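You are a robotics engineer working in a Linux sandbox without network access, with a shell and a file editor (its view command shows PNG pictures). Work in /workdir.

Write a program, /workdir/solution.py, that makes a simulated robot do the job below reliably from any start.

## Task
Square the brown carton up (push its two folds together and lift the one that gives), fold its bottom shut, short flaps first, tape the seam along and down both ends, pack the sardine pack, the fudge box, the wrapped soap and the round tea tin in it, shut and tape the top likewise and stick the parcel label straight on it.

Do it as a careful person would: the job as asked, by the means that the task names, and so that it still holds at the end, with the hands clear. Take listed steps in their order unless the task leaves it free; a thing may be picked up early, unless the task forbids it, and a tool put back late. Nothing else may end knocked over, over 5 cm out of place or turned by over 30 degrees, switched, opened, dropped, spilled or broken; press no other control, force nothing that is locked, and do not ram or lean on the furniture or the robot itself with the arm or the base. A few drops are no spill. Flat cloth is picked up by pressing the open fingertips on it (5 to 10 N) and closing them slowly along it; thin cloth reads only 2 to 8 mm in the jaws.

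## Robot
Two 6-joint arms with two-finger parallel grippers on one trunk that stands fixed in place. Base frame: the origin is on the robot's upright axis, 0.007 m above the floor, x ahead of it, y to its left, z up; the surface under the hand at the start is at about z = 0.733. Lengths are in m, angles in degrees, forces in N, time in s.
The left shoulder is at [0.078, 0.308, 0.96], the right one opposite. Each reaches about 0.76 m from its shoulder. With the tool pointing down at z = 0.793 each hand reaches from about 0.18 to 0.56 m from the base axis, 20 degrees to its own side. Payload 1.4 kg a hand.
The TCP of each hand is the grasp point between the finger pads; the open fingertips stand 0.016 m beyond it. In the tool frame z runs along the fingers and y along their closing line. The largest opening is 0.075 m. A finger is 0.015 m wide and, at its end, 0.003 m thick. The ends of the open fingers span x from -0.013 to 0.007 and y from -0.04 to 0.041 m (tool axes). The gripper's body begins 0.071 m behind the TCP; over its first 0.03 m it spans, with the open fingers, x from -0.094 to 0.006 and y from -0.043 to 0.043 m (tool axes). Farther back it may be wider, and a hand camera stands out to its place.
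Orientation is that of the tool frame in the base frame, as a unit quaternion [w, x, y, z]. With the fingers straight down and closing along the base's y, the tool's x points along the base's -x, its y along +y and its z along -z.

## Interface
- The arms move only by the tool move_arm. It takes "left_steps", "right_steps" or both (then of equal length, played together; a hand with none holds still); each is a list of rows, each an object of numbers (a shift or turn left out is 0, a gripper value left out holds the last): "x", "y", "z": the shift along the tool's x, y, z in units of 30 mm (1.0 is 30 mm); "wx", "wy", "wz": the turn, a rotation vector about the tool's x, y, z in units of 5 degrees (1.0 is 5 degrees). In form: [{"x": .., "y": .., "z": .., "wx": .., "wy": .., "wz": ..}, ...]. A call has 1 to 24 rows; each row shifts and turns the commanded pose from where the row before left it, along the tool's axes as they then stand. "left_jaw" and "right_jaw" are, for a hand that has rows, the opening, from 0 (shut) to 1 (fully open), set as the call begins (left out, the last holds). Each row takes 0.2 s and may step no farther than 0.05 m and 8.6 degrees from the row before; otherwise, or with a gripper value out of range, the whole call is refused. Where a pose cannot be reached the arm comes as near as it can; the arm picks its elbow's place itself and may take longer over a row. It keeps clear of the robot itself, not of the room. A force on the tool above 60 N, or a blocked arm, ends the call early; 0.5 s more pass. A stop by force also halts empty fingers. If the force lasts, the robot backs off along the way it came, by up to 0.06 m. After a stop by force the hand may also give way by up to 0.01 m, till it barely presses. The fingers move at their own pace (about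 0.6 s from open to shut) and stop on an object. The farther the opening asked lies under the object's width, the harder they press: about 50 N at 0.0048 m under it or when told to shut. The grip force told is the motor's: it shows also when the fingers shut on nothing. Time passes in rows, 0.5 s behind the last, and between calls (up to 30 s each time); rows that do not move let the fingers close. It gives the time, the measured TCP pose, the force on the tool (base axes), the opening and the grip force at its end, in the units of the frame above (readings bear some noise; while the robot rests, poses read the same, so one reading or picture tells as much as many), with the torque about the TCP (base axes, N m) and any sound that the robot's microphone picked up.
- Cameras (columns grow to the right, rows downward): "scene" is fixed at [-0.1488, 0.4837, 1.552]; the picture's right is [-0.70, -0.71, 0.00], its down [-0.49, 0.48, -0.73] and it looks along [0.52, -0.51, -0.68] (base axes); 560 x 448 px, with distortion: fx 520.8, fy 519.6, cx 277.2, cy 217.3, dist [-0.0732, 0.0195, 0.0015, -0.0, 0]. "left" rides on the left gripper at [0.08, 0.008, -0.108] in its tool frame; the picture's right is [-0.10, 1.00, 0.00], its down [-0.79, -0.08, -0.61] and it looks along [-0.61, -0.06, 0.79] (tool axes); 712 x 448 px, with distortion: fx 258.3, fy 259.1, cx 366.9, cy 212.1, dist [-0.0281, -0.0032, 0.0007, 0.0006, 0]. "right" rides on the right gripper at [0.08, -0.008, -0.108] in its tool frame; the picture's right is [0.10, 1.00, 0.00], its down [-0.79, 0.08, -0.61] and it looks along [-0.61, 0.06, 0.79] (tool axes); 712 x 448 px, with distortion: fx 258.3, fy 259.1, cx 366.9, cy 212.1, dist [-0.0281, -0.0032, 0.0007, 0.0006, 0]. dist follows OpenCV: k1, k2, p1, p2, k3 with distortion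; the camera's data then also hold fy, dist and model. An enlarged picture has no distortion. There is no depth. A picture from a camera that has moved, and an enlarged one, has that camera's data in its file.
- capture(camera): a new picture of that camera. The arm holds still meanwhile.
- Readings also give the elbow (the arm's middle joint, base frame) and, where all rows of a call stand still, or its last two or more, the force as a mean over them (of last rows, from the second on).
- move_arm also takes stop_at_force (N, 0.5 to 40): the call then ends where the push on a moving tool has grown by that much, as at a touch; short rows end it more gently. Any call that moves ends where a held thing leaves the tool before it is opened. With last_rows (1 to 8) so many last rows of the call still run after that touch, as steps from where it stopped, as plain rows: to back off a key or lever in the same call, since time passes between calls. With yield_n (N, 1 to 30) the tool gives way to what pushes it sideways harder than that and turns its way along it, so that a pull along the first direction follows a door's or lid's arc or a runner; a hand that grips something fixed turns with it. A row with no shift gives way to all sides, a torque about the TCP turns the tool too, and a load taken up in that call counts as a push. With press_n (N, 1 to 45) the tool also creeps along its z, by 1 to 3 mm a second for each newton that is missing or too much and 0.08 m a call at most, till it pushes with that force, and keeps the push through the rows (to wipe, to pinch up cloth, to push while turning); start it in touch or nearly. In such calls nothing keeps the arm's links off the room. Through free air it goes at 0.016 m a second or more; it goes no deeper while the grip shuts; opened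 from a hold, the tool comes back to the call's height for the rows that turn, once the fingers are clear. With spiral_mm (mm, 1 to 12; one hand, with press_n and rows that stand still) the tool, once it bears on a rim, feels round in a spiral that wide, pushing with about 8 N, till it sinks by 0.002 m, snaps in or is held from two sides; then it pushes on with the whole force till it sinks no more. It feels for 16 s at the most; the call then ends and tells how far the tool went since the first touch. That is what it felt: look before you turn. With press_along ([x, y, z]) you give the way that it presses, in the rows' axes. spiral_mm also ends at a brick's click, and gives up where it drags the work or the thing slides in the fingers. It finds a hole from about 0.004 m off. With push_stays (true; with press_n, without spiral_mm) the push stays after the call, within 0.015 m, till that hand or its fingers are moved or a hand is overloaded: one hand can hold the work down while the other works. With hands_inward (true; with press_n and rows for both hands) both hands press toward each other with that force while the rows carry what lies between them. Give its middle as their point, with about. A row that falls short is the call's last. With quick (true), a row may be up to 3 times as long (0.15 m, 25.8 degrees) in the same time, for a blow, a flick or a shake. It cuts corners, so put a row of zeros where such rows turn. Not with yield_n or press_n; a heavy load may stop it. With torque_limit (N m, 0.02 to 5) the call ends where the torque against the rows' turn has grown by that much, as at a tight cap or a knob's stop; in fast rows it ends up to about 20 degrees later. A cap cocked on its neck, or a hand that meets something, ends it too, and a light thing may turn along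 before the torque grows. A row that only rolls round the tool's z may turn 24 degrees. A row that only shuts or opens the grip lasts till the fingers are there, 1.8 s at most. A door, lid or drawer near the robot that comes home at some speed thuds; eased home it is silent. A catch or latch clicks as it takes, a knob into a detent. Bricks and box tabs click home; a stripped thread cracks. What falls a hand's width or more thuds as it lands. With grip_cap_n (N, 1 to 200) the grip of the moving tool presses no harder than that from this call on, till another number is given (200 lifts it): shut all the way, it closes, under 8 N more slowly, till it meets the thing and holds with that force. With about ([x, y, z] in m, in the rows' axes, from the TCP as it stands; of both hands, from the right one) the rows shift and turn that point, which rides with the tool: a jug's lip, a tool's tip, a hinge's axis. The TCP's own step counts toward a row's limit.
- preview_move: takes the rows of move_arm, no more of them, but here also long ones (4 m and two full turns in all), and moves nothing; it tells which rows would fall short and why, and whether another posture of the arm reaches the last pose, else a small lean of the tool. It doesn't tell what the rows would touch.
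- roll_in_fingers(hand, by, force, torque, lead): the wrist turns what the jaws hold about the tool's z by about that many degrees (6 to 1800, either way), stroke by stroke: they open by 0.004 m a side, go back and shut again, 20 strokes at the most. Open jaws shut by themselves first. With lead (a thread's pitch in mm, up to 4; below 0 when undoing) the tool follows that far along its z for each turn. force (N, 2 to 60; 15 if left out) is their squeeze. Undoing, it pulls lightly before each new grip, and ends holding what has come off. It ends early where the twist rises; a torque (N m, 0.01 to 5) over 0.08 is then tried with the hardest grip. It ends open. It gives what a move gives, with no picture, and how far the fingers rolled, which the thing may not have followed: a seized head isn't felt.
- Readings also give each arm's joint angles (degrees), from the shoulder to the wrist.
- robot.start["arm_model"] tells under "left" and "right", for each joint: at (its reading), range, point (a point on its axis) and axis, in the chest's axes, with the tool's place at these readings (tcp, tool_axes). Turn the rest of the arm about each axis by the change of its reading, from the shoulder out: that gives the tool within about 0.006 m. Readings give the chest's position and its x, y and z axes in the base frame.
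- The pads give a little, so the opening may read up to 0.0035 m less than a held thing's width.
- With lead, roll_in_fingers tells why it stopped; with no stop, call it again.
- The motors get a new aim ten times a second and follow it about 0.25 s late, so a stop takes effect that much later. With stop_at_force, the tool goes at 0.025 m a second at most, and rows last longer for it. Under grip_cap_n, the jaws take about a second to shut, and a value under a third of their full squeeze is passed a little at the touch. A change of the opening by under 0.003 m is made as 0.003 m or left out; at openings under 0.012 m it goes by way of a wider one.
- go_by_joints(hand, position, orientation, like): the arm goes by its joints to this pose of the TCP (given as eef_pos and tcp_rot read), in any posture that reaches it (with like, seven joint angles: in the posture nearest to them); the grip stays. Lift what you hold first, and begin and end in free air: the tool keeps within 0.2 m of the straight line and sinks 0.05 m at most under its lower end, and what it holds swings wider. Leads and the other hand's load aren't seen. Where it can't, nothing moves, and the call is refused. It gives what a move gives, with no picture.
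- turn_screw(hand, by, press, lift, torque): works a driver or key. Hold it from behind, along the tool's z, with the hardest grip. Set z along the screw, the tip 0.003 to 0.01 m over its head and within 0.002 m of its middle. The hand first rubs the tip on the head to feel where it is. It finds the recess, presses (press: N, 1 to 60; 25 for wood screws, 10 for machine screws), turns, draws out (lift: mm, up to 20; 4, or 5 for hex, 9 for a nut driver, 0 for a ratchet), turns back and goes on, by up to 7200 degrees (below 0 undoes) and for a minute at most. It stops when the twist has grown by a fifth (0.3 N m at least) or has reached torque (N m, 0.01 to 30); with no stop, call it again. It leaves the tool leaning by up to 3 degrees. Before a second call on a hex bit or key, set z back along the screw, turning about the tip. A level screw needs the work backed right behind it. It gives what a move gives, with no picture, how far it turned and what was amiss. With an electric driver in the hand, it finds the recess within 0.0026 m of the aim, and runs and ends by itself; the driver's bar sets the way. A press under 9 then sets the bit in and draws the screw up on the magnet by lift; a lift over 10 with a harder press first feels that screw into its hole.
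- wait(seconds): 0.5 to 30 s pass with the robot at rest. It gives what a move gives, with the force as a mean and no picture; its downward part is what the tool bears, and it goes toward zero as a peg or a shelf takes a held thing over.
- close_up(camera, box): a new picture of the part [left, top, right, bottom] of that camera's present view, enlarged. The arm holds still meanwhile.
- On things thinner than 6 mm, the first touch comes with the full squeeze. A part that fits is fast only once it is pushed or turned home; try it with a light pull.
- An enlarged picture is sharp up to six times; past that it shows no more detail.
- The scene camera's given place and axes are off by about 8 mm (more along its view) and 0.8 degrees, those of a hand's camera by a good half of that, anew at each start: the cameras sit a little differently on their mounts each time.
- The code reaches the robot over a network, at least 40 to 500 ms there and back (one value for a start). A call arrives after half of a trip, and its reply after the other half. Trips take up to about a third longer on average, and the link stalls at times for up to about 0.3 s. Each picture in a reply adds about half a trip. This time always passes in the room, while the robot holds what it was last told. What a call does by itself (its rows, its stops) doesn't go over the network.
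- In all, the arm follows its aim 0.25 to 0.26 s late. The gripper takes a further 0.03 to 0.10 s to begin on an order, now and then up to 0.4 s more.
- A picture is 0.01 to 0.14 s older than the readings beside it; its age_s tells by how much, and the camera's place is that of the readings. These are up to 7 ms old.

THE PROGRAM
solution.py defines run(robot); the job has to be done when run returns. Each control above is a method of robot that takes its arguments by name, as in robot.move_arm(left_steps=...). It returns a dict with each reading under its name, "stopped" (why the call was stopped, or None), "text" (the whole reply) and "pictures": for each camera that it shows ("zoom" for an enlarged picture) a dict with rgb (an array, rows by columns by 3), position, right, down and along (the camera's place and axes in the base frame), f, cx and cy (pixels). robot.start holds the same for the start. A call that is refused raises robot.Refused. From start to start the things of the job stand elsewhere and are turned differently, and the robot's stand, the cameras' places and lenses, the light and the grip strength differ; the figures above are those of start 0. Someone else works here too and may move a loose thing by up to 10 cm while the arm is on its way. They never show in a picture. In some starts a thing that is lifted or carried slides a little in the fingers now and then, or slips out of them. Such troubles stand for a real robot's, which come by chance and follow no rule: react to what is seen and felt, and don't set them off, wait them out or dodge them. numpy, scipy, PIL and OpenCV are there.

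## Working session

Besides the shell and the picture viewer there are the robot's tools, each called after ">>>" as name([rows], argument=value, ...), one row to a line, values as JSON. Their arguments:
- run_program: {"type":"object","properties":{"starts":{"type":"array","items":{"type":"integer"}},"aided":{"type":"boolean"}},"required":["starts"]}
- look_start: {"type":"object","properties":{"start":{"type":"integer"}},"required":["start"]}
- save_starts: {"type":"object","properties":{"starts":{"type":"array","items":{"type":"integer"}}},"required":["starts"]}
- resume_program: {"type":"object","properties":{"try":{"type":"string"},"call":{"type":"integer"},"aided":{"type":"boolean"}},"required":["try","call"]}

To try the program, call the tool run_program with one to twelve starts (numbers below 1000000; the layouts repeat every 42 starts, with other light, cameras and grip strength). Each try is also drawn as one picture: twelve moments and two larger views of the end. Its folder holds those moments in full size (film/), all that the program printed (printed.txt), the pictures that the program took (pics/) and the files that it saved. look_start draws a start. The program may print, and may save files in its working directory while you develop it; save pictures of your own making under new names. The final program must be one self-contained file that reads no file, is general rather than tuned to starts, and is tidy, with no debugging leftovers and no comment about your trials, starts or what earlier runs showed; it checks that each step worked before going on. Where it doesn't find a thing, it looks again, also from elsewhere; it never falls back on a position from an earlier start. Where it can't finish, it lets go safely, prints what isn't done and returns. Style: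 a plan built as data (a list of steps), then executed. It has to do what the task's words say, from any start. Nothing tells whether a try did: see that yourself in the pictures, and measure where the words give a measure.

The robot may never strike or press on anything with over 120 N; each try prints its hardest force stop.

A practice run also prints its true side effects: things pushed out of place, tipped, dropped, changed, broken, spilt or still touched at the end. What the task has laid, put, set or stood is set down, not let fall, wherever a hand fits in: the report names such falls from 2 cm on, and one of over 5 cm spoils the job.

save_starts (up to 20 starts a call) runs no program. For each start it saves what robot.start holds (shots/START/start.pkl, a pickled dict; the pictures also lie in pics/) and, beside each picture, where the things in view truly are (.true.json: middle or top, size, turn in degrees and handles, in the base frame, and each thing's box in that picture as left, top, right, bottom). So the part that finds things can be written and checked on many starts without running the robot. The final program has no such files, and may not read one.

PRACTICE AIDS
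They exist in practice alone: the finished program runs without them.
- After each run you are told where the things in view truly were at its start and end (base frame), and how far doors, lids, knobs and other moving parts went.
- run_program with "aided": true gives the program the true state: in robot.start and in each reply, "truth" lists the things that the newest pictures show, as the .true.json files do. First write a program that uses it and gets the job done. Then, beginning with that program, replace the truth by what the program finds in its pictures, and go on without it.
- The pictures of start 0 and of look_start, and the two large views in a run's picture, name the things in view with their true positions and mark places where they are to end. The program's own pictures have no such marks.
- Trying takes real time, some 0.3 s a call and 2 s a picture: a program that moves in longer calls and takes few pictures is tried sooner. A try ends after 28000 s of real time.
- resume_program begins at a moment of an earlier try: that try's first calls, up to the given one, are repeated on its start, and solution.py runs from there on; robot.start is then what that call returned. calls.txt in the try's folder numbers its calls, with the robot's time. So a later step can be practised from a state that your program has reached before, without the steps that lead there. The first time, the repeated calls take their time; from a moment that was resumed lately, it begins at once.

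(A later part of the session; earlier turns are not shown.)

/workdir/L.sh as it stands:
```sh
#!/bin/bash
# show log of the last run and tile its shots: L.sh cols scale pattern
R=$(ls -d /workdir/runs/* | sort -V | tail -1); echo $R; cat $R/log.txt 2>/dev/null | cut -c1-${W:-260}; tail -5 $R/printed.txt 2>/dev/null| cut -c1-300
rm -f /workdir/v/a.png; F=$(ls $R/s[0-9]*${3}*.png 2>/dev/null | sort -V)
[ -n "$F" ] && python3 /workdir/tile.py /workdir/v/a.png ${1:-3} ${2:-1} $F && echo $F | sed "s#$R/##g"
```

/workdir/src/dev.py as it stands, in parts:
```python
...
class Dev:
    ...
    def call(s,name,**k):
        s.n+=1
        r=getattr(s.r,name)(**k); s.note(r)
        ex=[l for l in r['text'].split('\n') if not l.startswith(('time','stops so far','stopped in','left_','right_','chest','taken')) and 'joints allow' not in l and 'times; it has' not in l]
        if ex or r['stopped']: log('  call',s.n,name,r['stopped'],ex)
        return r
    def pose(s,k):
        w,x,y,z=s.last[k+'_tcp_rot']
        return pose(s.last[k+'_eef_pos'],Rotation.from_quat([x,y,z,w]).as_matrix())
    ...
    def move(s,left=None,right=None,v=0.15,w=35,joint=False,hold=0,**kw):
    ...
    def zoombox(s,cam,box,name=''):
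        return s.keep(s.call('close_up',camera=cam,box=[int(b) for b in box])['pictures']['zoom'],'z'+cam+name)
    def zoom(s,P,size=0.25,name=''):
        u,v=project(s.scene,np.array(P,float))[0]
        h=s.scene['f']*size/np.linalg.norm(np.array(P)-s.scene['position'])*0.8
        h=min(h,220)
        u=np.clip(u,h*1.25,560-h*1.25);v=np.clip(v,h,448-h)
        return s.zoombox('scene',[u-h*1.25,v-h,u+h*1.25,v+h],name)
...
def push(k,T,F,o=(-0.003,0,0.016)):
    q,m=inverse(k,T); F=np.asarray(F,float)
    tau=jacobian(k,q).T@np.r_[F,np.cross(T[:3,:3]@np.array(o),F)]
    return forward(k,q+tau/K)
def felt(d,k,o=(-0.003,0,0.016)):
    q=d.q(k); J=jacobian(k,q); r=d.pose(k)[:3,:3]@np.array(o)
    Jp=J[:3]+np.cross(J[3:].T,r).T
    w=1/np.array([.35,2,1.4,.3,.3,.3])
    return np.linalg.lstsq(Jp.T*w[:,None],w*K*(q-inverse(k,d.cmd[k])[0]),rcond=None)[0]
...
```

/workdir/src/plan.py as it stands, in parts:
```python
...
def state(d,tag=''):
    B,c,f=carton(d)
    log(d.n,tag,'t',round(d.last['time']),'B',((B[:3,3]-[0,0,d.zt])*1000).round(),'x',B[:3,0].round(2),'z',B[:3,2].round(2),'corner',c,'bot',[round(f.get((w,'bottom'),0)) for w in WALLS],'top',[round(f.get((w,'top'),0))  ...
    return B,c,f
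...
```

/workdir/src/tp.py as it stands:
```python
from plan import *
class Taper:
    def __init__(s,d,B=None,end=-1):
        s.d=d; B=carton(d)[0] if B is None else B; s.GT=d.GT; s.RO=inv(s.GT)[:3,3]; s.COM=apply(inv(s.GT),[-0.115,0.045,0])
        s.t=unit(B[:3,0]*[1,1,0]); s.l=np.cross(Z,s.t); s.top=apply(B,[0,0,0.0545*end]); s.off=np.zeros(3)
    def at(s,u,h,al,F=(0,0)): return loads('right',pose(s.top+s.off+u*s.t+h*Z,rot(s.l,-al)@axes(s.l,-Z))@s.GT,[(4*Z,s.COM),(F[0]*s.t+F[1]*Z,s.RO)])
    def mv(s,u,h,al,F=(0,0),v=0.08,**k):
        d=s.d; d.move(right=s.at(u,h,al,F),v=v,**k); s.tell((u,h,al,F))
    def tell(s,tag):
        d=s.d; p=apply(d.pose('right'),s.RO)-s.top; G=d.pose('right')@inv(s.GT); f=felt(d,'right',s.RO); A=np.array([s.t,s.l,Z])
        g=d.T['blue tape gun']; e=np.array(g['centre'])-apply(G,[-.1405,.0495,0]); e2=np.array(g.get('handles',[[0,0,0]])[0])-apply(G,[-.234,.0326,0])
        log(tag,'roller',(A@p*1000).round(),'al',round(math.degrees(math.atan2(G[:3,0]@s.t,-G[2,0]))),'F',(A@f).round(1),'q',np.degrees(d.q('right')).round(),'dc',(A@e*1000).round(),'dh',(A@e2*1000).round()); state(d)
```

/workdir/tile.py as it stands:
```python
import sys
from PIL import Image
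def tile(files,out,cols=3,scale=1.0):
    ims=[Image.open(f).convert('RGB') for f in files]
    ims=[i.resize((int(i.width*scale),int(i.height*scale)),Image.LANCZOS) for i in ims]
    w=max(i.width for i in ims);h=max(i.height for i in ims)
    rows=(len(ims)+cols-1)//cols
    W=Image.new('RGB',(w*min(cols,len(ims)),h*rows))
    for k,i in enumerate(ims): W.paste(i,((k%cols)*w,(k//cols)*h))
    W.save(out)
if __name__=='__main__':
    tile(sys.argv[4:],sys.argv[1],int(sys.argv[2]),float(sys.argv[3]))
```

View /workdir/v/a.png

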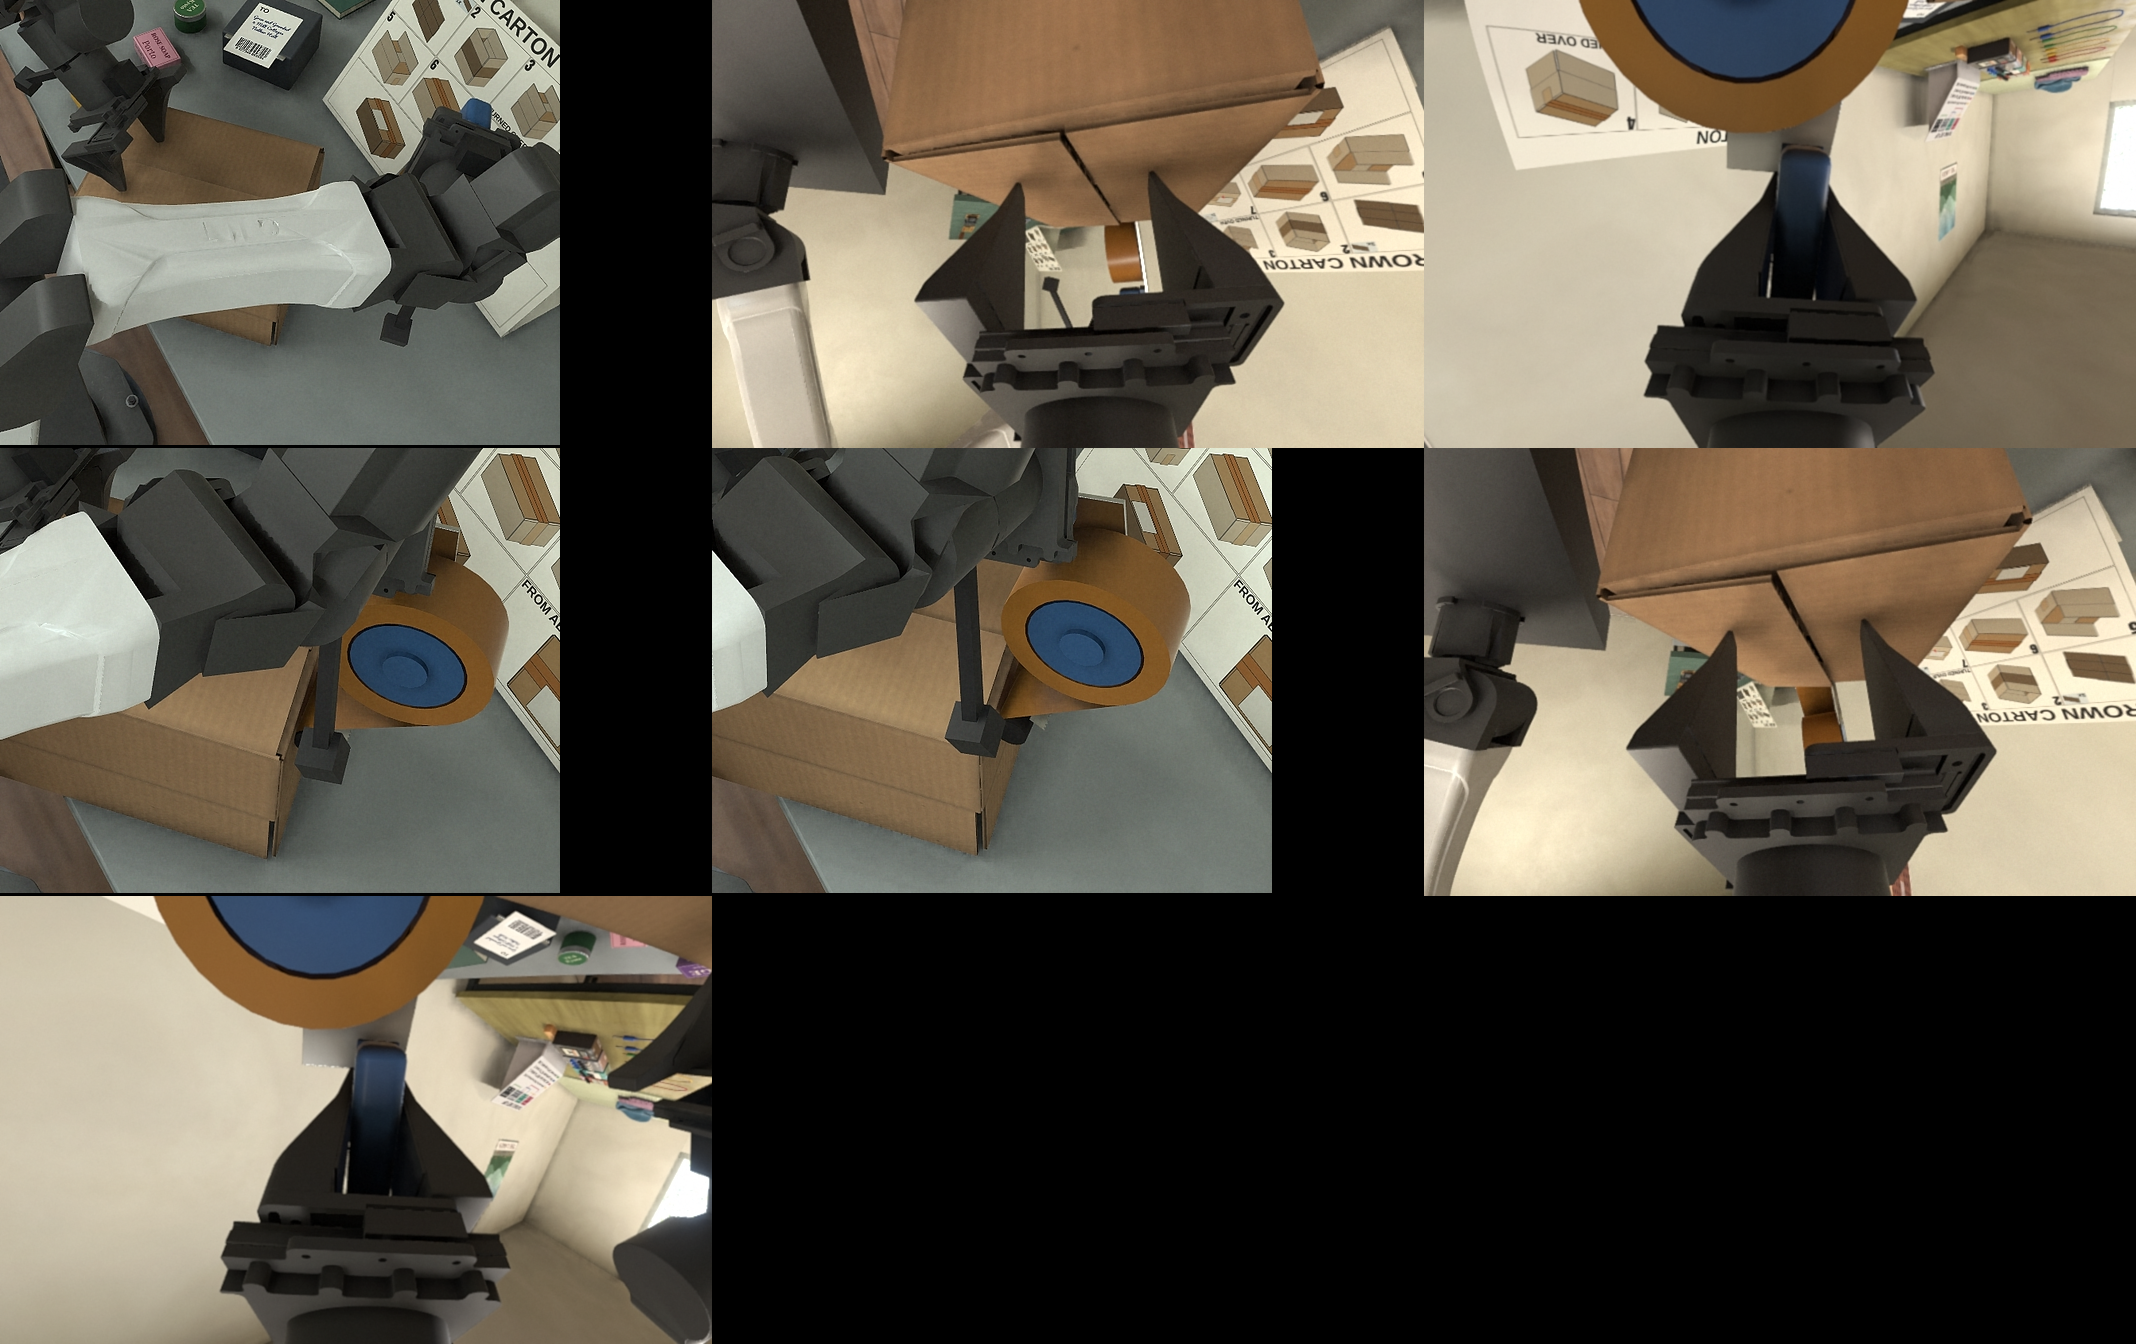

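```bash
cd /workdir
cat > solution.py <<'E'
import sys; sys.path.insert(0,'/workdir/src')
from tp import *
def run(robot):
    d=Dev(robot,'036_start9/st161.pkl'); zt=d.zt; W=d.W; P=[0.41,-0.17,0.9]; g=Taper(d); mv=g.mv; g.off=0.024*Z
    mv(-0.131,0.009,5,(3,-3)); mv(-0.125,0.013,5,(2,-4));  mv(-0.11,0.013,0,(1,-5)); mv(-0.08,0.013,0,(1,-6)); mv(-0.05,0.013,0,(1,-6)); mv(-0.02,0.013,0,(1,-6)); d.zoom(P,0.2); mv(0.01,0.013,0,(1,-6)); d.zoom(P,0.2); d.cap('left')
    log([ (k,v) for k,v in d.T.items() if 'tape' in k])
E
```

```text
(no output)
```

>>> resume_program(try="036_start9", call=161, aided=true)

```text
start 9: the program ran to its end; ended at 304 s after 10 calls; force stops 0; side effects: gift carton back bottom is still touched; gift carton front bottom is still touched; gift gun is still touched; picture: runs/037_start9/film.png
truly, at the start (base frame, m): brown carton middle [0.442, -0.023, 0.742], turned -98.0 degrees; sardine pack middle [0.343, 0.222, 0.754], turned -174.0 degrees; brown carton inside top [0.398, -0.016, 0.829], turned -98.0 degrees; fudge box middle [0.32, 0.341, 0.76], turned 26.0 degrees; wrapped soap middle [0.438, 0.256, 0.755], turned -89.0 degrees; round tea tin middle [0.519, 0.308, 0.76], turned -158.0 degrees; parcel label middle [0.58, 0.167, 0.815], turned -56.0 degrees; brown carton front bottom flap middle [0.349, -0.01, 0.742], turned to 0.0 degrees (shut 90.0, open 0.0); brown carton left bottom flap middle [0.358, 0.025, 0.749], turned to 0.0 degrees (shut 90.0, open 0.0); brown carton back bottom flap middle [0.325, -0.178, 0.752], turned to 0.0 degrees (shut 90.0, open 0.0); brown carton right bottom flap middle [0.324, -0.213, 0.745], turned to -0.0 degrees (shut 90.0, open 0.0); brown carton left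 wall middle [0.447, 0.012, 0.749], turned to 2.0 degrees (shut 90.0, open 0.0); brown carton back wall middle [0.418, -0.191, 0.752], turned to 178.0 degrees (shut 90.0, open 0.0); brown carton right wall middle [0.413, -0.226, 0.745], turned to 2.0 degrees (shut 90.0, open 0.0); label feeder middle [0.601, 0.181, 0.778], turned -56.0 degrees; brown carton front top flap middle [0.535, -0.036, 0.742], turned to 0.0 degrees (shut 90.0, open 0.0)
truly, at the end (base frame, m): brown carton middle [0.294, -0.156, 0.877], turned -45.0 degrees; brown carton inside top [0.355, -0.094, 0.921], turned -45.0 degrees; fudge box middle [0.32, 0.341, 0.76], turned 26.0 degrees; wrapped soap middle [0.438, 0.256, 0.755], turned -89.0 degrees; parcel label middle [0.58, 0.167, 0.815], turned -56.0 degrees; brown carton left bottom flap middle [0.3, -0.039, 0.923], turned to 90.0 degrees (shut 90.0, open 0.0); blue tape gun middle [0.376, -0.129, 1.081], turned -148.0 degrees; brown carton left wall middle [0.269, -0.008, 0.876], turned to 89.5 degrees (shut 90.0, open 0.0); brown carton front bottom flap middle [0.325, -0.125, 0.927], turned to 90.3 degrees (shut 90.0, open 0.0); brown carton back bottom flap middle [0.387, -0.064, 0.927], turned to 90.3 degrees (shut 90.0, open 0.0); brown carton back wall middle [0.417, -0.033, 0.876], turned to 90.5 degrees (shut 90.0, open 0.0); brown carton right bottom flap middle [0.412, -0.149, 0.923], turned to 90.0 degrees (shut 90.0, open 0.0); brown carton left top flap middle [0.269, -0.009, 0.786], turned to 0.8 degrees (shut 90.0, open 0.0); brown carton front top flap middle [0.294, -0.155, 0.783], turned to 0.9 degrees (shut 90.0, open 0.0); brown carton right wall middle [0.442, -0.18, 0.876], turned to 89.5 degrees (shut 90.0,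 open 0.0); brown carton right top flap middle [0.442, -0.18, 0.786], turned to -0.1 degrees (shut 90.0, open 0.0)
truly, parts that move: brown carton front bottom flap turns from 90 (shut) to 0 (open) degrees: 0 at the start, 0 to 90.3 on the way, 90.3 at the end; brown carton left bottom flap turns from 90 (shut) to 0 (open) degrees: 0 at the start, 0 to 90 on the way, 90 at the end; brown carton back bottom flap turns from 90 (shut) to 0 (open) degrees: 0 at the start, 0 to 90.3 on the way, 90.3 at the end; brown carton right bottom flap turns from 90 (shut) to 0 (open) degrees: -0 at the start, -0 to 90 on the way, 90 at the end; brown carton left wall turns from 90 (shut) to 0 (open) degrees: 2 at the start, 2 to 89.6 on the way, 89.5 at the end; brown carton back wall turns from 90 (shut) to 0 (open) degrees: 178 at the start, 90.4 to 178 on the way, 90.5 at the end; brown carton right wall turns from 90 (shut) to 0 (open) degrees: 2 at the start, 2 to 89.6 on the way, 89.5 at the end; brown carton front top flap turns from 90 (shut) to 0 (open) degrees: 0 at the start, 0 to 3.2 on the way, 0.9 at the end
```

```bash
cd /workdir && W=600 ./L.sh 3 1
```

```text
/workdir/runs/037_start9
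(-0.131, 0.009, 5, (3, -3)) roller [-127.    7.    5.] al 7 F [-2.1 -2.6 -7.8] q [ -4.   2.   0.  31.  46. -18.] dc [-3.  4. -0.] dh [-3.  2. -1.]
162  t 297 B [354. -96. 137.] x [-0.71  0.7   0.  ] z [-0. -0. -1.] corner 89.5 bot [90, 90, 90, 88] top [1, 6, 0, 3]
(-0.125, 0.013, 5, (2, -4)) roller [-127.    6.    6.] al 7 F [-2.1 -0.9 -4.7] q [ -4.   2.   0.  31.  46. -18.] dc [-3.  5. -1.] dh [-4.  2. -1.]
163  t 298 B [354. -96. 136.] x [-0.71  0.7   0.  ] z [-0. -0. -1.] corner 89.5 bot [90, 90, 90, 88] top [1, 6, 0, 3]
(-0.11, 0.013, 0, (1, -5)) roller [-111.    7.   13.] al 1 F [-0.9 -2.3 -5. ] q [  2.  -4.   5.  30.  40. -19.] dc [-2.  5. -1.] dh [-1.  2. -1.]
164  t 298 B [355. -95. 136.] x [-0.71  0.7   0.  ] z [-0. -0. -1.] corner 89.5 bot [90, 90, 90, 90] top [1, 6, 0, 2]
(-0.08, 0.013, 0, (1, -6)) roller [-70.   9.  12.] al 3 F [ 0.2 -2.4 -4.1] q [  6.  -8.   9.  30.  37. -17.] dc [-2.  5. -1.] dh [-2.  2. -2.]
165  t 300 B [356. -94. 136.] x [-0.71  0.7   0.  ] z [-0. -0. -1.] corner 89.5 bot [90, 90, 90, 90] top [1, 6, 0, 1]
  call 166 move_arm None ['heard: snap']
(-0.05, 0.013, 0, (1, -6)) roller [-37.  14.  12.] al 3 F [-0.1 -1.  -2.3] q [ 11. -13.  12.  30.  33. -14.] dc [-2.  6. -1.] dh [-1.  2. -2.]
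166  t 301 B [356. -94. 136.] x [-0.71  0.7   0.  ] z [-0. -0. -1.] corner 89.5 bot [90, 90, 90, 90] top [1, 6, 0, 1]
(-0.02, 0.013, 0, (1, -6)) roller [-11.  12.  13.] al 2 F [-0.  -1.6 -2.8] q [ 17. -16.  15.  29.  28. -11.] dc [-3.  5. -1.] dh [-3.  2. -2.]
167  t 302 B [356. -94. 136.] x [-0.71  0.7   0.  ] z [-0. -0. -1.] corner 89.5 bot [90, 90, 90, 90] top [1, 6, 0, 1]
(0.01, 0.013, 0, (1, -6)) roller [19. 13. 13.] al 2 F [-0.4 -1.  -1.7] q [ 23. -19.  17.  28.  22.  -8.] dc [-4.  6. -2.] dh [-2.  2. -2.]
169  t 303 B [356. -94. 136.] x [-0.71  0.7   0.  ] z [-0. -0. -1.] corner 89.5 bot [90, 90, 90, 90] top [1, 6, 0, 1]
[('blue tape gun', {'name': 'blue tape gun', 'centre': [0.376, -0.129, 1.081], 'size': [0.307, 0.125, 0.058], 'yaw': -148.0, 'tilt': 83, 'foot_top_z': [0.923, 1.239], 'handles': [[0.373, -0.111, 1.174]], 'n': 171})]
s168_zscene.png s170_zscene.png s171_left.png
```

View /workdir/v/a.png

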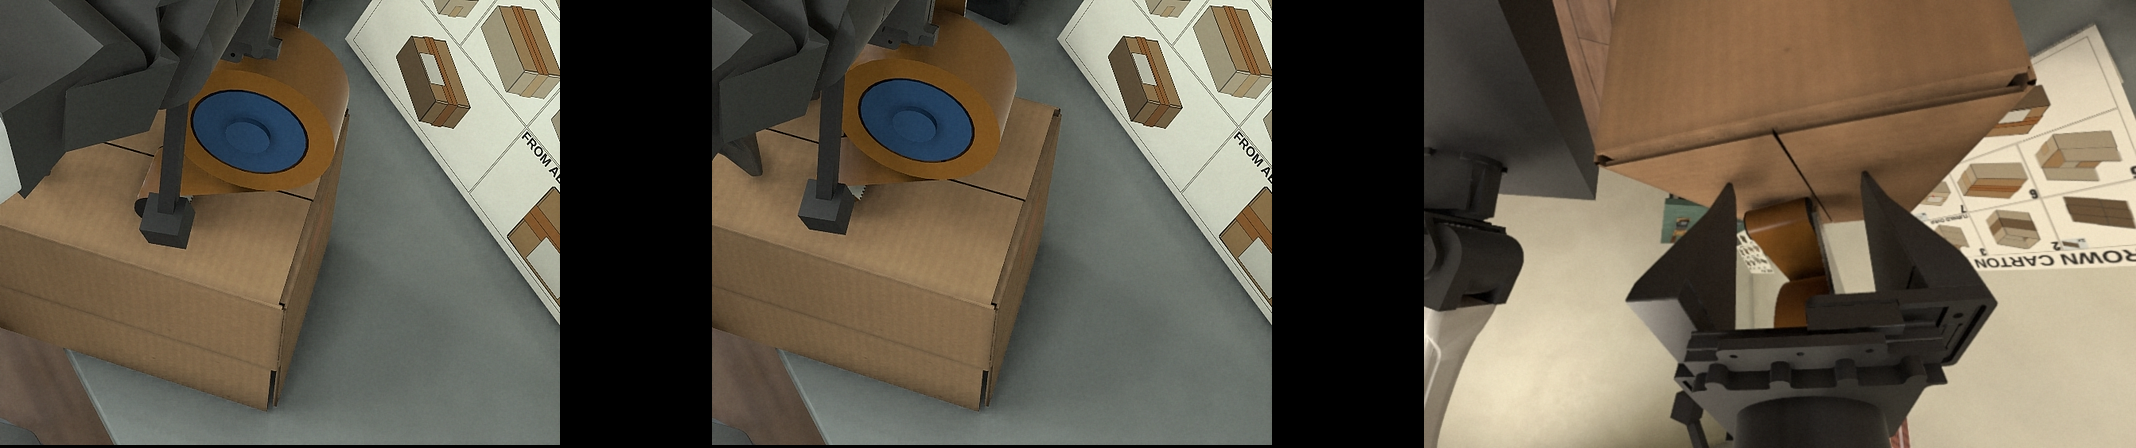

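```bash
cd /workdir && ls runs/037_start9/film runs/036_start9/film; python3 tile.py v/a.png 2 1.8 runs/036_start9/s164_zscene.png runs/037_start9/s170_zscene.png; tail -12 runs/037_start9/calls.txt | cut -c1-200
```

```text
runs/036_start9/film:
00_268s.png
01_268s.png
02_285s.png
03_285s.png
04_285s.png
05_285s.png
06_301s.png
07_301s.png
08_301s.png
09_301s.png
10_301s.png
11_301s.png

runs/037_start9/film:
00_278s.png
01_278s.png
02_278s.png
03_294s.png
04_294s.png
05_294s.png
06_294s.png
07_294s.png
08_294s.png
09_304s.png
10_304s.png
11_304s.png
160 294.6 s move_arm
161 295.6 s move_arm
162 296.7 s move_arm
163 297.5 s move_arm
164 298.5 s move_arm
165 299.6 s move_arm
166 300.6 s move_arm
167 301.7 s move_arm
168 301.8 s close_up
169 303.1 s move_arm
170 303.2 s close_up
171 303.5 s capture
```

View /workdir/v/a.png

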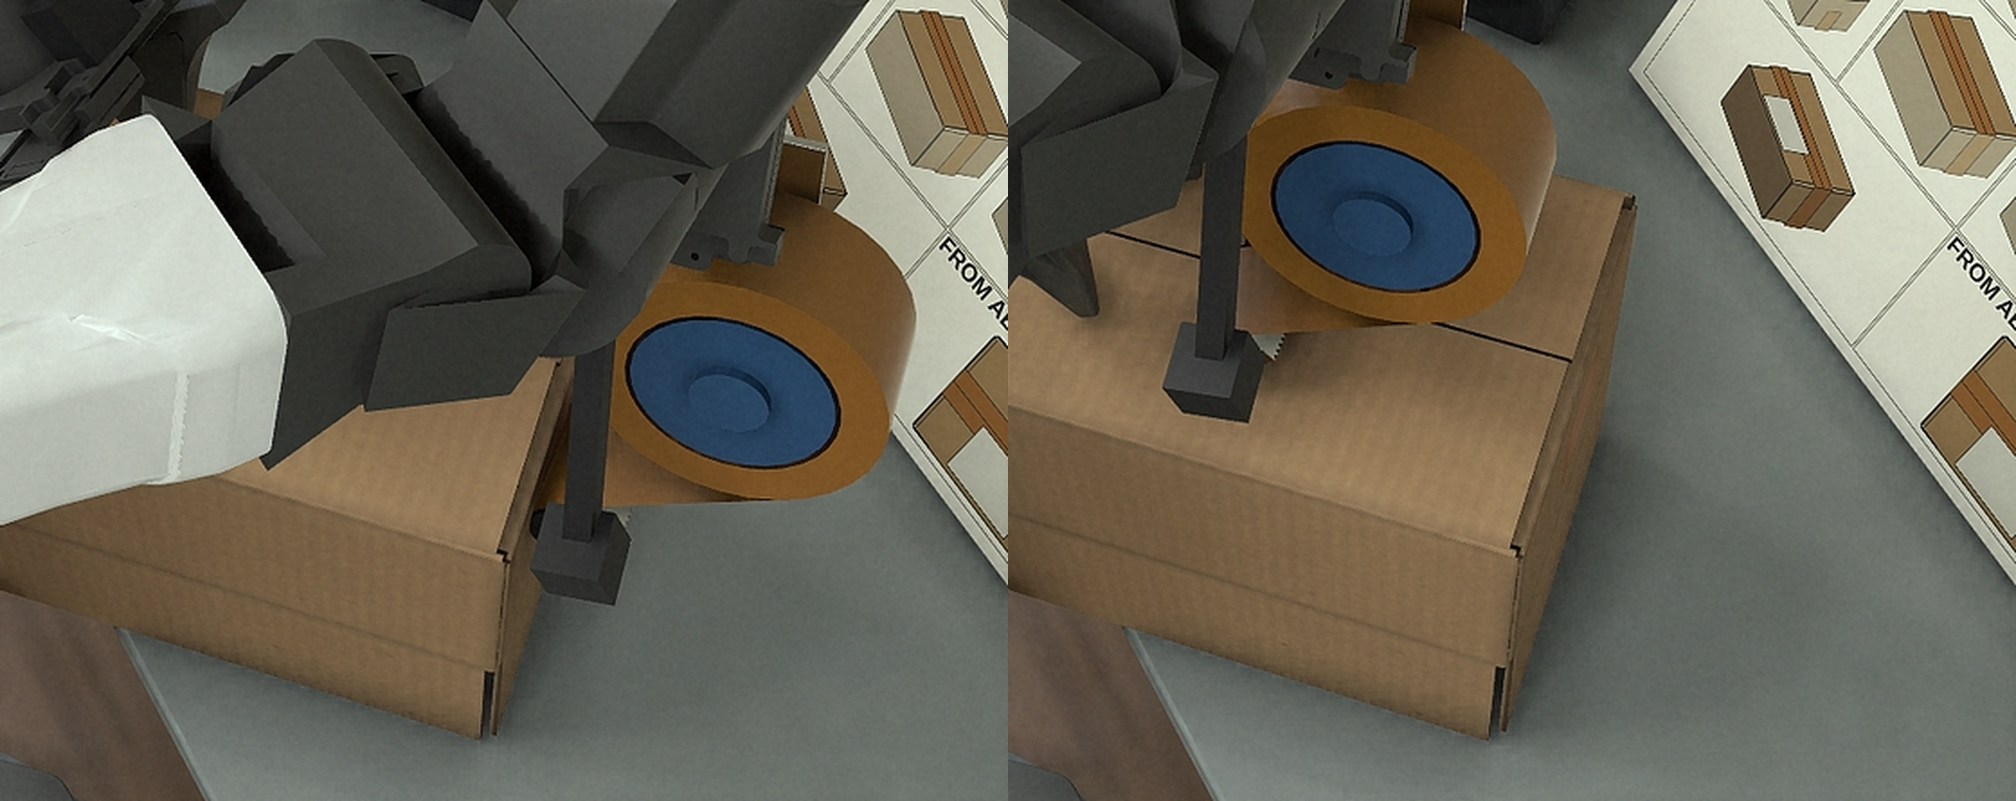

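```bash
cd /workdir && cat > solution.py <<'E'
import sys; sys.path.insert(0,'/workdir/src')
from tp import *
def run(robot):
    d=Dev(robot,'036_start9/st161.pkl'); zt=d.zt; W=d.W; P=[0.41,-0.17,0.9]; g=Taper(d); mv=g.mv; g.off=0.024*Z-0.02*g.l
    def look(): d.zoombox('left',[290,130,500,262])
    mv(-0.131,0.009,5,(3,-3)); mv(-0.125,0.013,5,(2,-4));  mv(-0.11,0.013,0,(1,-5)); look(); g.off=0.02*Z-0.025*g.l; mv(-0.08,0.013,0,(1,-6)); mv(-0.05,0.013,0,(1,-6)); look(); mv(-0.02,0.013,0,(1,-6)); mv(0.01,0.013,0,(1,-6)); d.zoom(P,0.15); look()
E
```

```text
(no output)
```

>>> resume_program(try="036_start9", call=161, aided=true)

```text
start 9: the program ran to its end; ended at 305 s after 11 calls; force stops 0; side effects: gift carton back bottom is still touched; gift carton front bottom is still touched; gift gun is still touched; picture: runs/038_start9/film.png
truly, at the start (base frame, m): brown carton middle [0.442, -0.023, 0.742], turned -98.0 degrees; sardine pack middle [0.343, 0.222, 0.754], turned -174.0 degrees; brown carton inside top [0.398, -0.016, 0.829], turned -98.0 degrees; fudge box middle [0.32, 0.341, 0.76], turned 26.0 degrees; wrapped soap middle [0.438, 0.256, 0.755], turned -89.0 degrees; round tea tin middle [0.519, 0.308, 0.76], turned -158.0 degrees; parcel label middle [0.58, 0.167, 0.815], turned -56.0 degrees; brown carton front bottom flap middle [0.349, -0.01, 0.742], turned to 0.0 degrees (shut 90.0, open 0.0); brown carton left bottom flap middle [0.358, 0.025, 0.749], turned to 0.0 degrees (shut 90.0, open 0.0); brown carton back bottom flap middle [0.325, -0.178, 0.752], turned to 0.0 degrees (shut 90.0, open 0.0); brown carton right bottom flap middle [0.324, -0.213, 0.745], turned to -0.0 degrees (shut 90.0, open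 0.0); brown carton left wall middle [0.447, 0.012, 0.749], turned to 2.0 degrees (shut 90.0, open 0.0); brown carton back wall middle [0.418, -0.191, 0.752], turned to 178.0 degrees (shut 90.0, open 0.0); brown carton right wall middle [0.413, -0.226, 0.745], turned to 2.0 degrees (shut 90.0, open 0.0); label feeder middle [0.601, 0.181, 0.778], turned -56.0 degrees; brown carton front top flap middle [0.535, -0.036, 0.742], turned to 0.0 degrees (shut 90.0, open 0.0)
truly, at the end (base frame, m): brown carton middle [0.293, -0.156, 0.877], turned -45.0 degrees; brown carton inside top [0.355, -0.095, 0.921], turned -45.0 degrees; wrapped soap middle [0.438, 0.256, 0.755], turned -89.0 degrees; round tea tin middle [0.519, 0.308, 0.76], turned -158.0 degrees; parcel label middle [0.58, 0.167, 0.815], turned -56.0 degrees; brown carton left bottom flap middle [0.299, -0.04, 0.923], turned to 90.0 degrees (shut 90.0, open 0.0); blue tape gun middle [0.397, -0.111, 1.081], turned -145.0 degrees; brown carton left wall middle [0.268, -0.009, 0.876], turned to 89.5 degrees (shut 90.0, open 0.0); brown carton front bottom flap middle [0.324, -0.126, 0.928], turned to 89.4 degrees (shut 90.0, open 0.0); brown carton back bottom flap middle [0.386, -0.064, 0.927], turned to 90.3 degrees (shut 90.0, open 0.0); brown carton back wall middle [0.416, -0.034, 0.876], turned to 90.5 degrees (shut 90.0, open 0.0); brown carton right bottom flap middle [0.411, -0.15, 0.923], turned to 90.0 degrees (shut 90.0, open 0.0); brown carton left top flap middle [0.269, -0.01, 0.786], turned to 0.8 degrees (shut 90.0, open 0.0); brown carton front top flap middle [0.294, -0.156, 0.783], turned to 1.7 degrees (shut 90.0, open 0.0); brown carton right wall middle [0.442, -0.181, 0.876], turned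 to 89.5 degrees (shut 90.0, open 0.0); brown carton right top flap middle [0.441, -0.181, 0.787], turned to -0.1 degrees (shut 90.0, open 0.0)
truly, parts that move: brown carton front bottom flap turns from 90 (shut) to 0 (open) degrees: 0 at the start, 0 to 89.4 on the way, 89.4 at the end; brown carton left bottom flap turns from 90 (shut) to 0 (open) degrees: 0 at the start, 0 to 90 on the way, 90 at the end; brown carton back bottom flap turns from 90 (shut) to 0 (open) degrees: 0 at the start, 0 to 90.3 on the way, 90.3 at the end; brown carton right bottom flap turns from 90 (shut) to 0 (open) degrees: -0 at the start, -0 to 90 on the way, 90 at the end; brown carton left wall turns from 90 (shut) to 0 (open) degrees: 2 at the start, 2 to 89.5 on the way, 89.5 at the end; brown carton back wall turns from 90 (shut) to 0 (open) degrees: 178 at the start, 90.5 to 178 on the way, 90.5 at the end; brown carton right wall turns from 90 (shut) to 0 (open) degrees: 2 at the start, 2 to 89.5 on the way, 89.5 at the end; brown carton front top flap turns from 90 (shut) to 0 (open) degrees: 0 at the start, 0 to 2.9 on the way, 1.7 at the end
```

```bash
cd /workdir && W=600 ./L.sh 2 1.2
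```

```text
/workdir/runs/038_start9
(-0.131, 0.009, 5, (3, -3)) roller [-98.  -7.  11.] al 10 F [ 0.1 -3.1 -8.4] q [ -1.   3.  -1.  32.  46. -15.] dc [-2.  5. -0.] dh [-2.  2. -0.]
162  t 297 B [354. -96. 136.] x [-0.71  0.7  -0.  ] z [ 0. -0. -1.] corner 89.5 bot [90, 90, 90, 89] top [1, 6, 0, 2]
(-0.125, 0.013, 5, (2, -4)) roller [-91.  -3.  11.] al 11 F [ 0.4 -0.8 -4.7] q [ -1.   3.  -1.  33.  46. -14.] dc [-2.  5. -0.] dh [-2.  2. -0.]
163  t 298 B [355. -96. 136.] x [-0.71  0.7   0.  ] z [-0. -0. -1.] corner 89.5 bot [90, 90, 90, 89] top [1, 6, 0, 2]
  call 164 move_arm None ['heard: snap, rip']
(-0.11, 0.013, 0, (1, -5)) roller [-80.  -5.  12.] al 6 F [ 1.3 -0.8 -2.9] q [  4.  -1.   2.  32.  40. -15.] dc [-2.  5. -1.] dh [-2.  2. -1.]
164  t 299 B [355. -95. 136.] x [-0.71  0.7   0.  ] z [-0. -0. -1.] corner 89.5 bot [90, 90, 90, 89] top [1, 6, 0, 2]
  call 166 move_arm None ['heard: rip']
(-0.08, 0.013, 0, (1, -6)) roller [-67. -13.  12.] al 3 F [-0.2 -0.  -0.4] q [  9.  -5.   6.  28.  35. -14.] dc [-3.  6. -1.] dh [-2.  3. -1.]
166  t 301 B [355. -95. 136.] x [-0.71  0.7  -0.  ] z [-0. -0. -1.] corner 89.5 bot [90, 90, 90, 89] top [1, 6, 0, 2]
  call 167 move_arm None ['heard: rip']
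(-0.05, 0.013, 0, (1, -6)) roller [-42. -17.  12.] al 2 F [-0.2 -0.8 -1. ] q [ 14.  -9.  10.  27.  30. -12.] dc [-3.  6. -1.] dh [-2.  2. -2.]
167  t 302 B [355. -95. 136.] x [-0.71  0.7  -0.  ] z [-0. -0. -1.] corner 89.5 bot [90, 90, 90, 89] top [1, 6, 0, 2]
  call 169 move_arm None ['heard: rip']
(-0.02, 0.013, 0, (1, -6)) roller [-12. -16.  13.] al 2 F [-0.4 -0.7 -0.6] q [ 19. -12.  13.  26.  26. -10.] dc [-3.  6. -1.] dh [-3.  2. -1.]
169  t 303 B [355. -95. 136.] x [-0.71  0.7  -0.  ] z [-0. -0. -1.] corner 89.5 bot [90, 90, 90, 89] top [1, 6, 0, 2]
  call 170 move_arm None ['heard: rip']
(0.01, 0.013, 0, (1, -6)) roller [ 16. -17.  13.] al 2 F [-0.7 -0.5 -0.1] q [ 25. -15.  15.  25.  20.  -7.] dc [-4.  6. -2.] dh [-2.  2. -2.]
170  t 304 B [355. -95. 136.] x [-0.71  0.7  -0.  ] z [-0. -0. -1.] corner 89.5 bot [90, 90, 90, 89] top [1, 6, 0, 2]
s165_zleft.png s168_zleft.png s171_zscene.png s172_zleft.png
```

View /workdir/v/a.png

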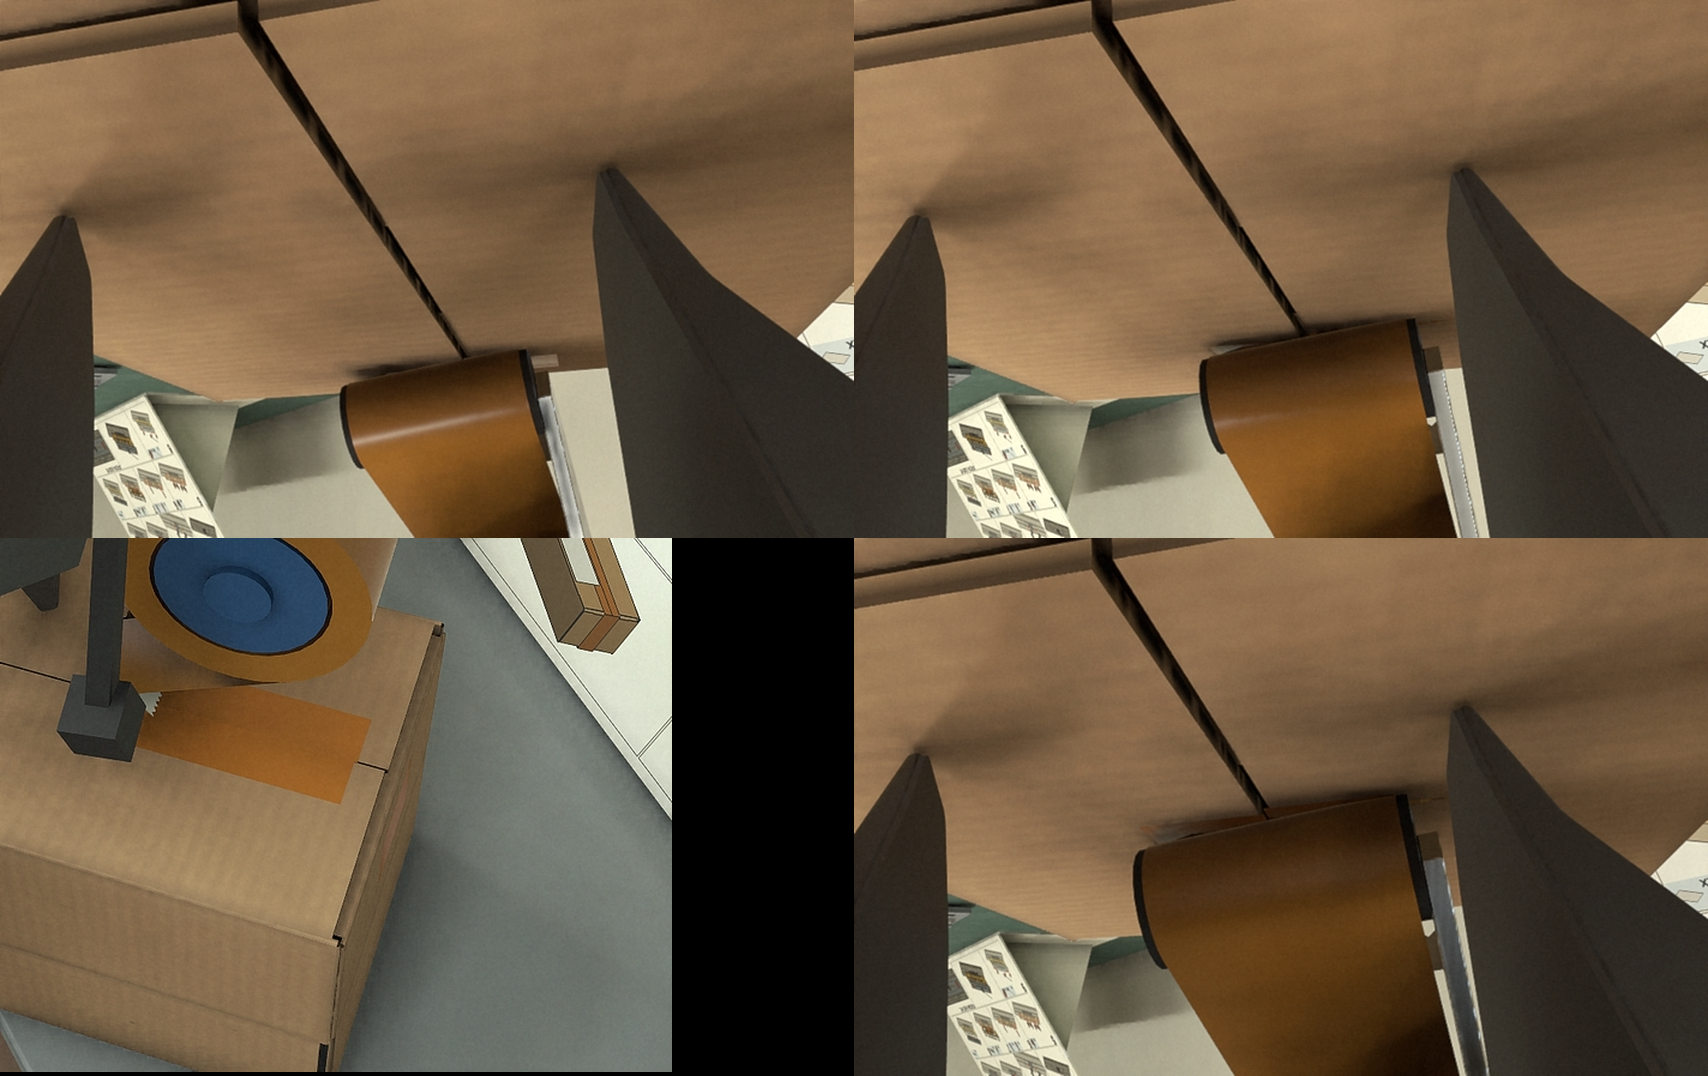

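```bash
cd /workdir
cat > solution.py <<'E'
import sys; sys.path.insert(0,'/workdir/src')
from tp import *
def run(robot):
    d=Dev(robot,'038_start9/st172.pkl'); zt=d.zt; W=d.W; P=[0.39,-0.14,0.9]; g=Taper(d); mv=g.mv; g.off=0.02*Z-0.025*g.l
    d.move(left=pose(0.06*Z)@d.H); state(d,'left up'); d.call('wait',seconds=10); state(d)
    H=pose(0.04*g.t)@d.H; d.move(left=pose(0.03*Z)@H); d.move(left=push('left',H,-16*Z)); state(d)
    mv(0.04,0.013,0,(1,-6)); g.off=0.02*Z-0.018*g.l
    mv(-0.05,0.013,0,(-1,-6)); mv(-0.09,0.013,0,(-1,-6)); mv(-0.11,0.013,5,(-1,-5)); d.zoom(P,0.18)
    mv(-0.125,0.013,10,(-1,-5)); mv(-0.135,0.0,10,(2,-3)); mv(-0.135,-0.03,10,(4,-2)); mv(-0.135,-0.06,10,(4,-2)); mv(-0.135,-0.08,10,(4,-2)); mv(-0.15,-0.07,10); mv(-0.17,-0.07,10); mv(-0.19,-0.07,10); mv(-0.22,-0.07,10);  mv(-0.3,0.0,10)
    d.move(left=pose(0.09*Z)@H); state(d); d.zoom(P,0.18)
E
```

```text
(no output)
```

>>> resume_program(try="038_start9", call=172, aided=true)

```text
start 9: the program ran to its end; ended at 341 s after 21 calls; force stops 0; side effects: gift gun is still touched; picture: runs/039_start9/film.png
truly, at the start (base frame, m): brown carton middle [0.442, -0.023, 0.742], turned -98.0 degrees; sardine pack middle [0.343, 0.222, 0.754], turned -174.0 degrees; brown carton inside top [0.398, -0.016, 0.829], turned -98.0 degrees; fudge box middle [0.32, 0.341, 0.76], turned 26.0 degrees; wrapped soap middle [0.438, 0.256, 0.755], turned -89.0 degrees; round tea tin middle [0.519, 0.308, 0.76], turned -158.0 degrees; parcel label middle [0.58, 0.167, 0.815], turned -56.0 degrees; brown carton front bottom flap middle [0.349, -0.01, 0.742], turned to 0.0 degrees (shut 90.0, open 0.0); brown carton left bottom flap middle [0.358, 0.025, 0.749],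 turned to 0.0 degrees (shut 90.0, open 0.0); brown carton back bottom flap middle [0.325, -0.178, 0.752], turned to 0.0 degrees (shut 90.0, open 0.0); brown carton right bottom flap middle [0.324, -0.213, 0.745], turned to -0.0 degrees (shut 90.0, open 0.0); brown carton left wall middle [0.447, 0.012, 0.749], turned to 2.0 degrees (shut 90.0, open 0.0); brown carton back wall middle [0.418, -0.191, 0.752], turned to 178.0 degrees (shut 90.0, open 0.0); brown carton right wall middle [0.413, -0.226, 0.745], turned to 2.0 degrees (shut 90.0, open 0.0); label feeder middle [0.601, 0.181, 0.778], turned -56.0 degrees; brown carton front top flap middle [0.535, -0.036, 0.742], turned to 0.0 degrees (shut 90.0, open 0.0)
truly, at the end (base frame, m): brown carton middle [0.265, -0.14, 0.877], turned -50.0 degrees; sardine pack middle [0.343, 0.222, 0.754], turned -174.0 degrees; brown carton inside top [0.331, -0.084, 0.921], turned -50.0 degrees; wrapped soap middle [0.438, 0.256, 0.755], turned -89.0 degrees; round tea tin middle [0.519, 0.308, 0.76], turned -158.0 degrees; parcel label middle [0.58, 0.167, 0.815], turned -56.0 degrees; blue tape gun middle [0.617, -0.336, 1.065], turned 148.0 degrees; brown carton left bottom flap middle [0.28, -0.025, 0.923], turned to 90.0 degrees (shut 90.0, open 0.0); brown carton front bottom flap middle [0.298, -0.112, 0.928], turned to 89.3 degrees (shut 90.0, open 0.0); brown carton back bottom flap middle [0.365, -0.057, 0.927], turned to 90.2 degrees (shut 90.0, open 0.0); brown carton left wall middle [0.253, 0.009, 0.877], turned to 89.5 degrees (shut 90.0, open 0.0); brown carton back wall middle [0.398, -0.029, 0.877], turned to 90.5 degrees (shut 90.0, open 0.0); brown carton right bottom flap middle [0.382, -0.144, 0.923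], turned to 90.0 degrees (shut 90.0, open 0.0); brown carton left top flap middle [0.253, 0.008, 0.787], turned to 0.8 degrees (shut 90.0, open 0.0); brown carton right wall middle [0.41, -0.177, 0.877], turned to 89.5 degrees (shut 90.0, open 0.0); brown carton front top flap middle [0.266, -0.139, 0.783], turned to 3.2 degrees (shut 90.0, open 0.0)
truly, parts that move: brown carton front bottom flap turns from 90 (shut) to 0 (open) degrees: 0 at the start, 0 to 89.4 on the way, 89.3 at the end; brown carton left bottom flap turns from 90 (shut) to 0 (open) degrees: 0 at the start, 0 to 90 on the way, 90 at the end; brown carton back bottom flap turns from 90 (shut) to 0 (open) degrees: 0 at the start, 0 to 90.3 on the way, 90.2 at the end; brown carton right bottom flap turns from 90 (shut) to 0 (open) degrees: -0 at the start, -0 to 90 on the way, 90 at the end; brown carton left wall turns from 90 (shut) to 0 (open) degrees: 2 at the start, 2 to 89.5 on the way, 89.5 at the end; brown carton back wall turns from 90 (shut) to 0 (open) degrees: 178 at the start, 90.5 to 178 on the way, 90.5 at the end; brown carton right wall turns from 90 (shut) to 0 (open) degrees: 2 at the start, 2 to 89.5 on the way, 89.5 at the end; brown carton front top flap turns from 90 (shut) to 0 (open) degrees: 0 at the start, 0 to 3.2 on the way, 3.2 at the end
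```

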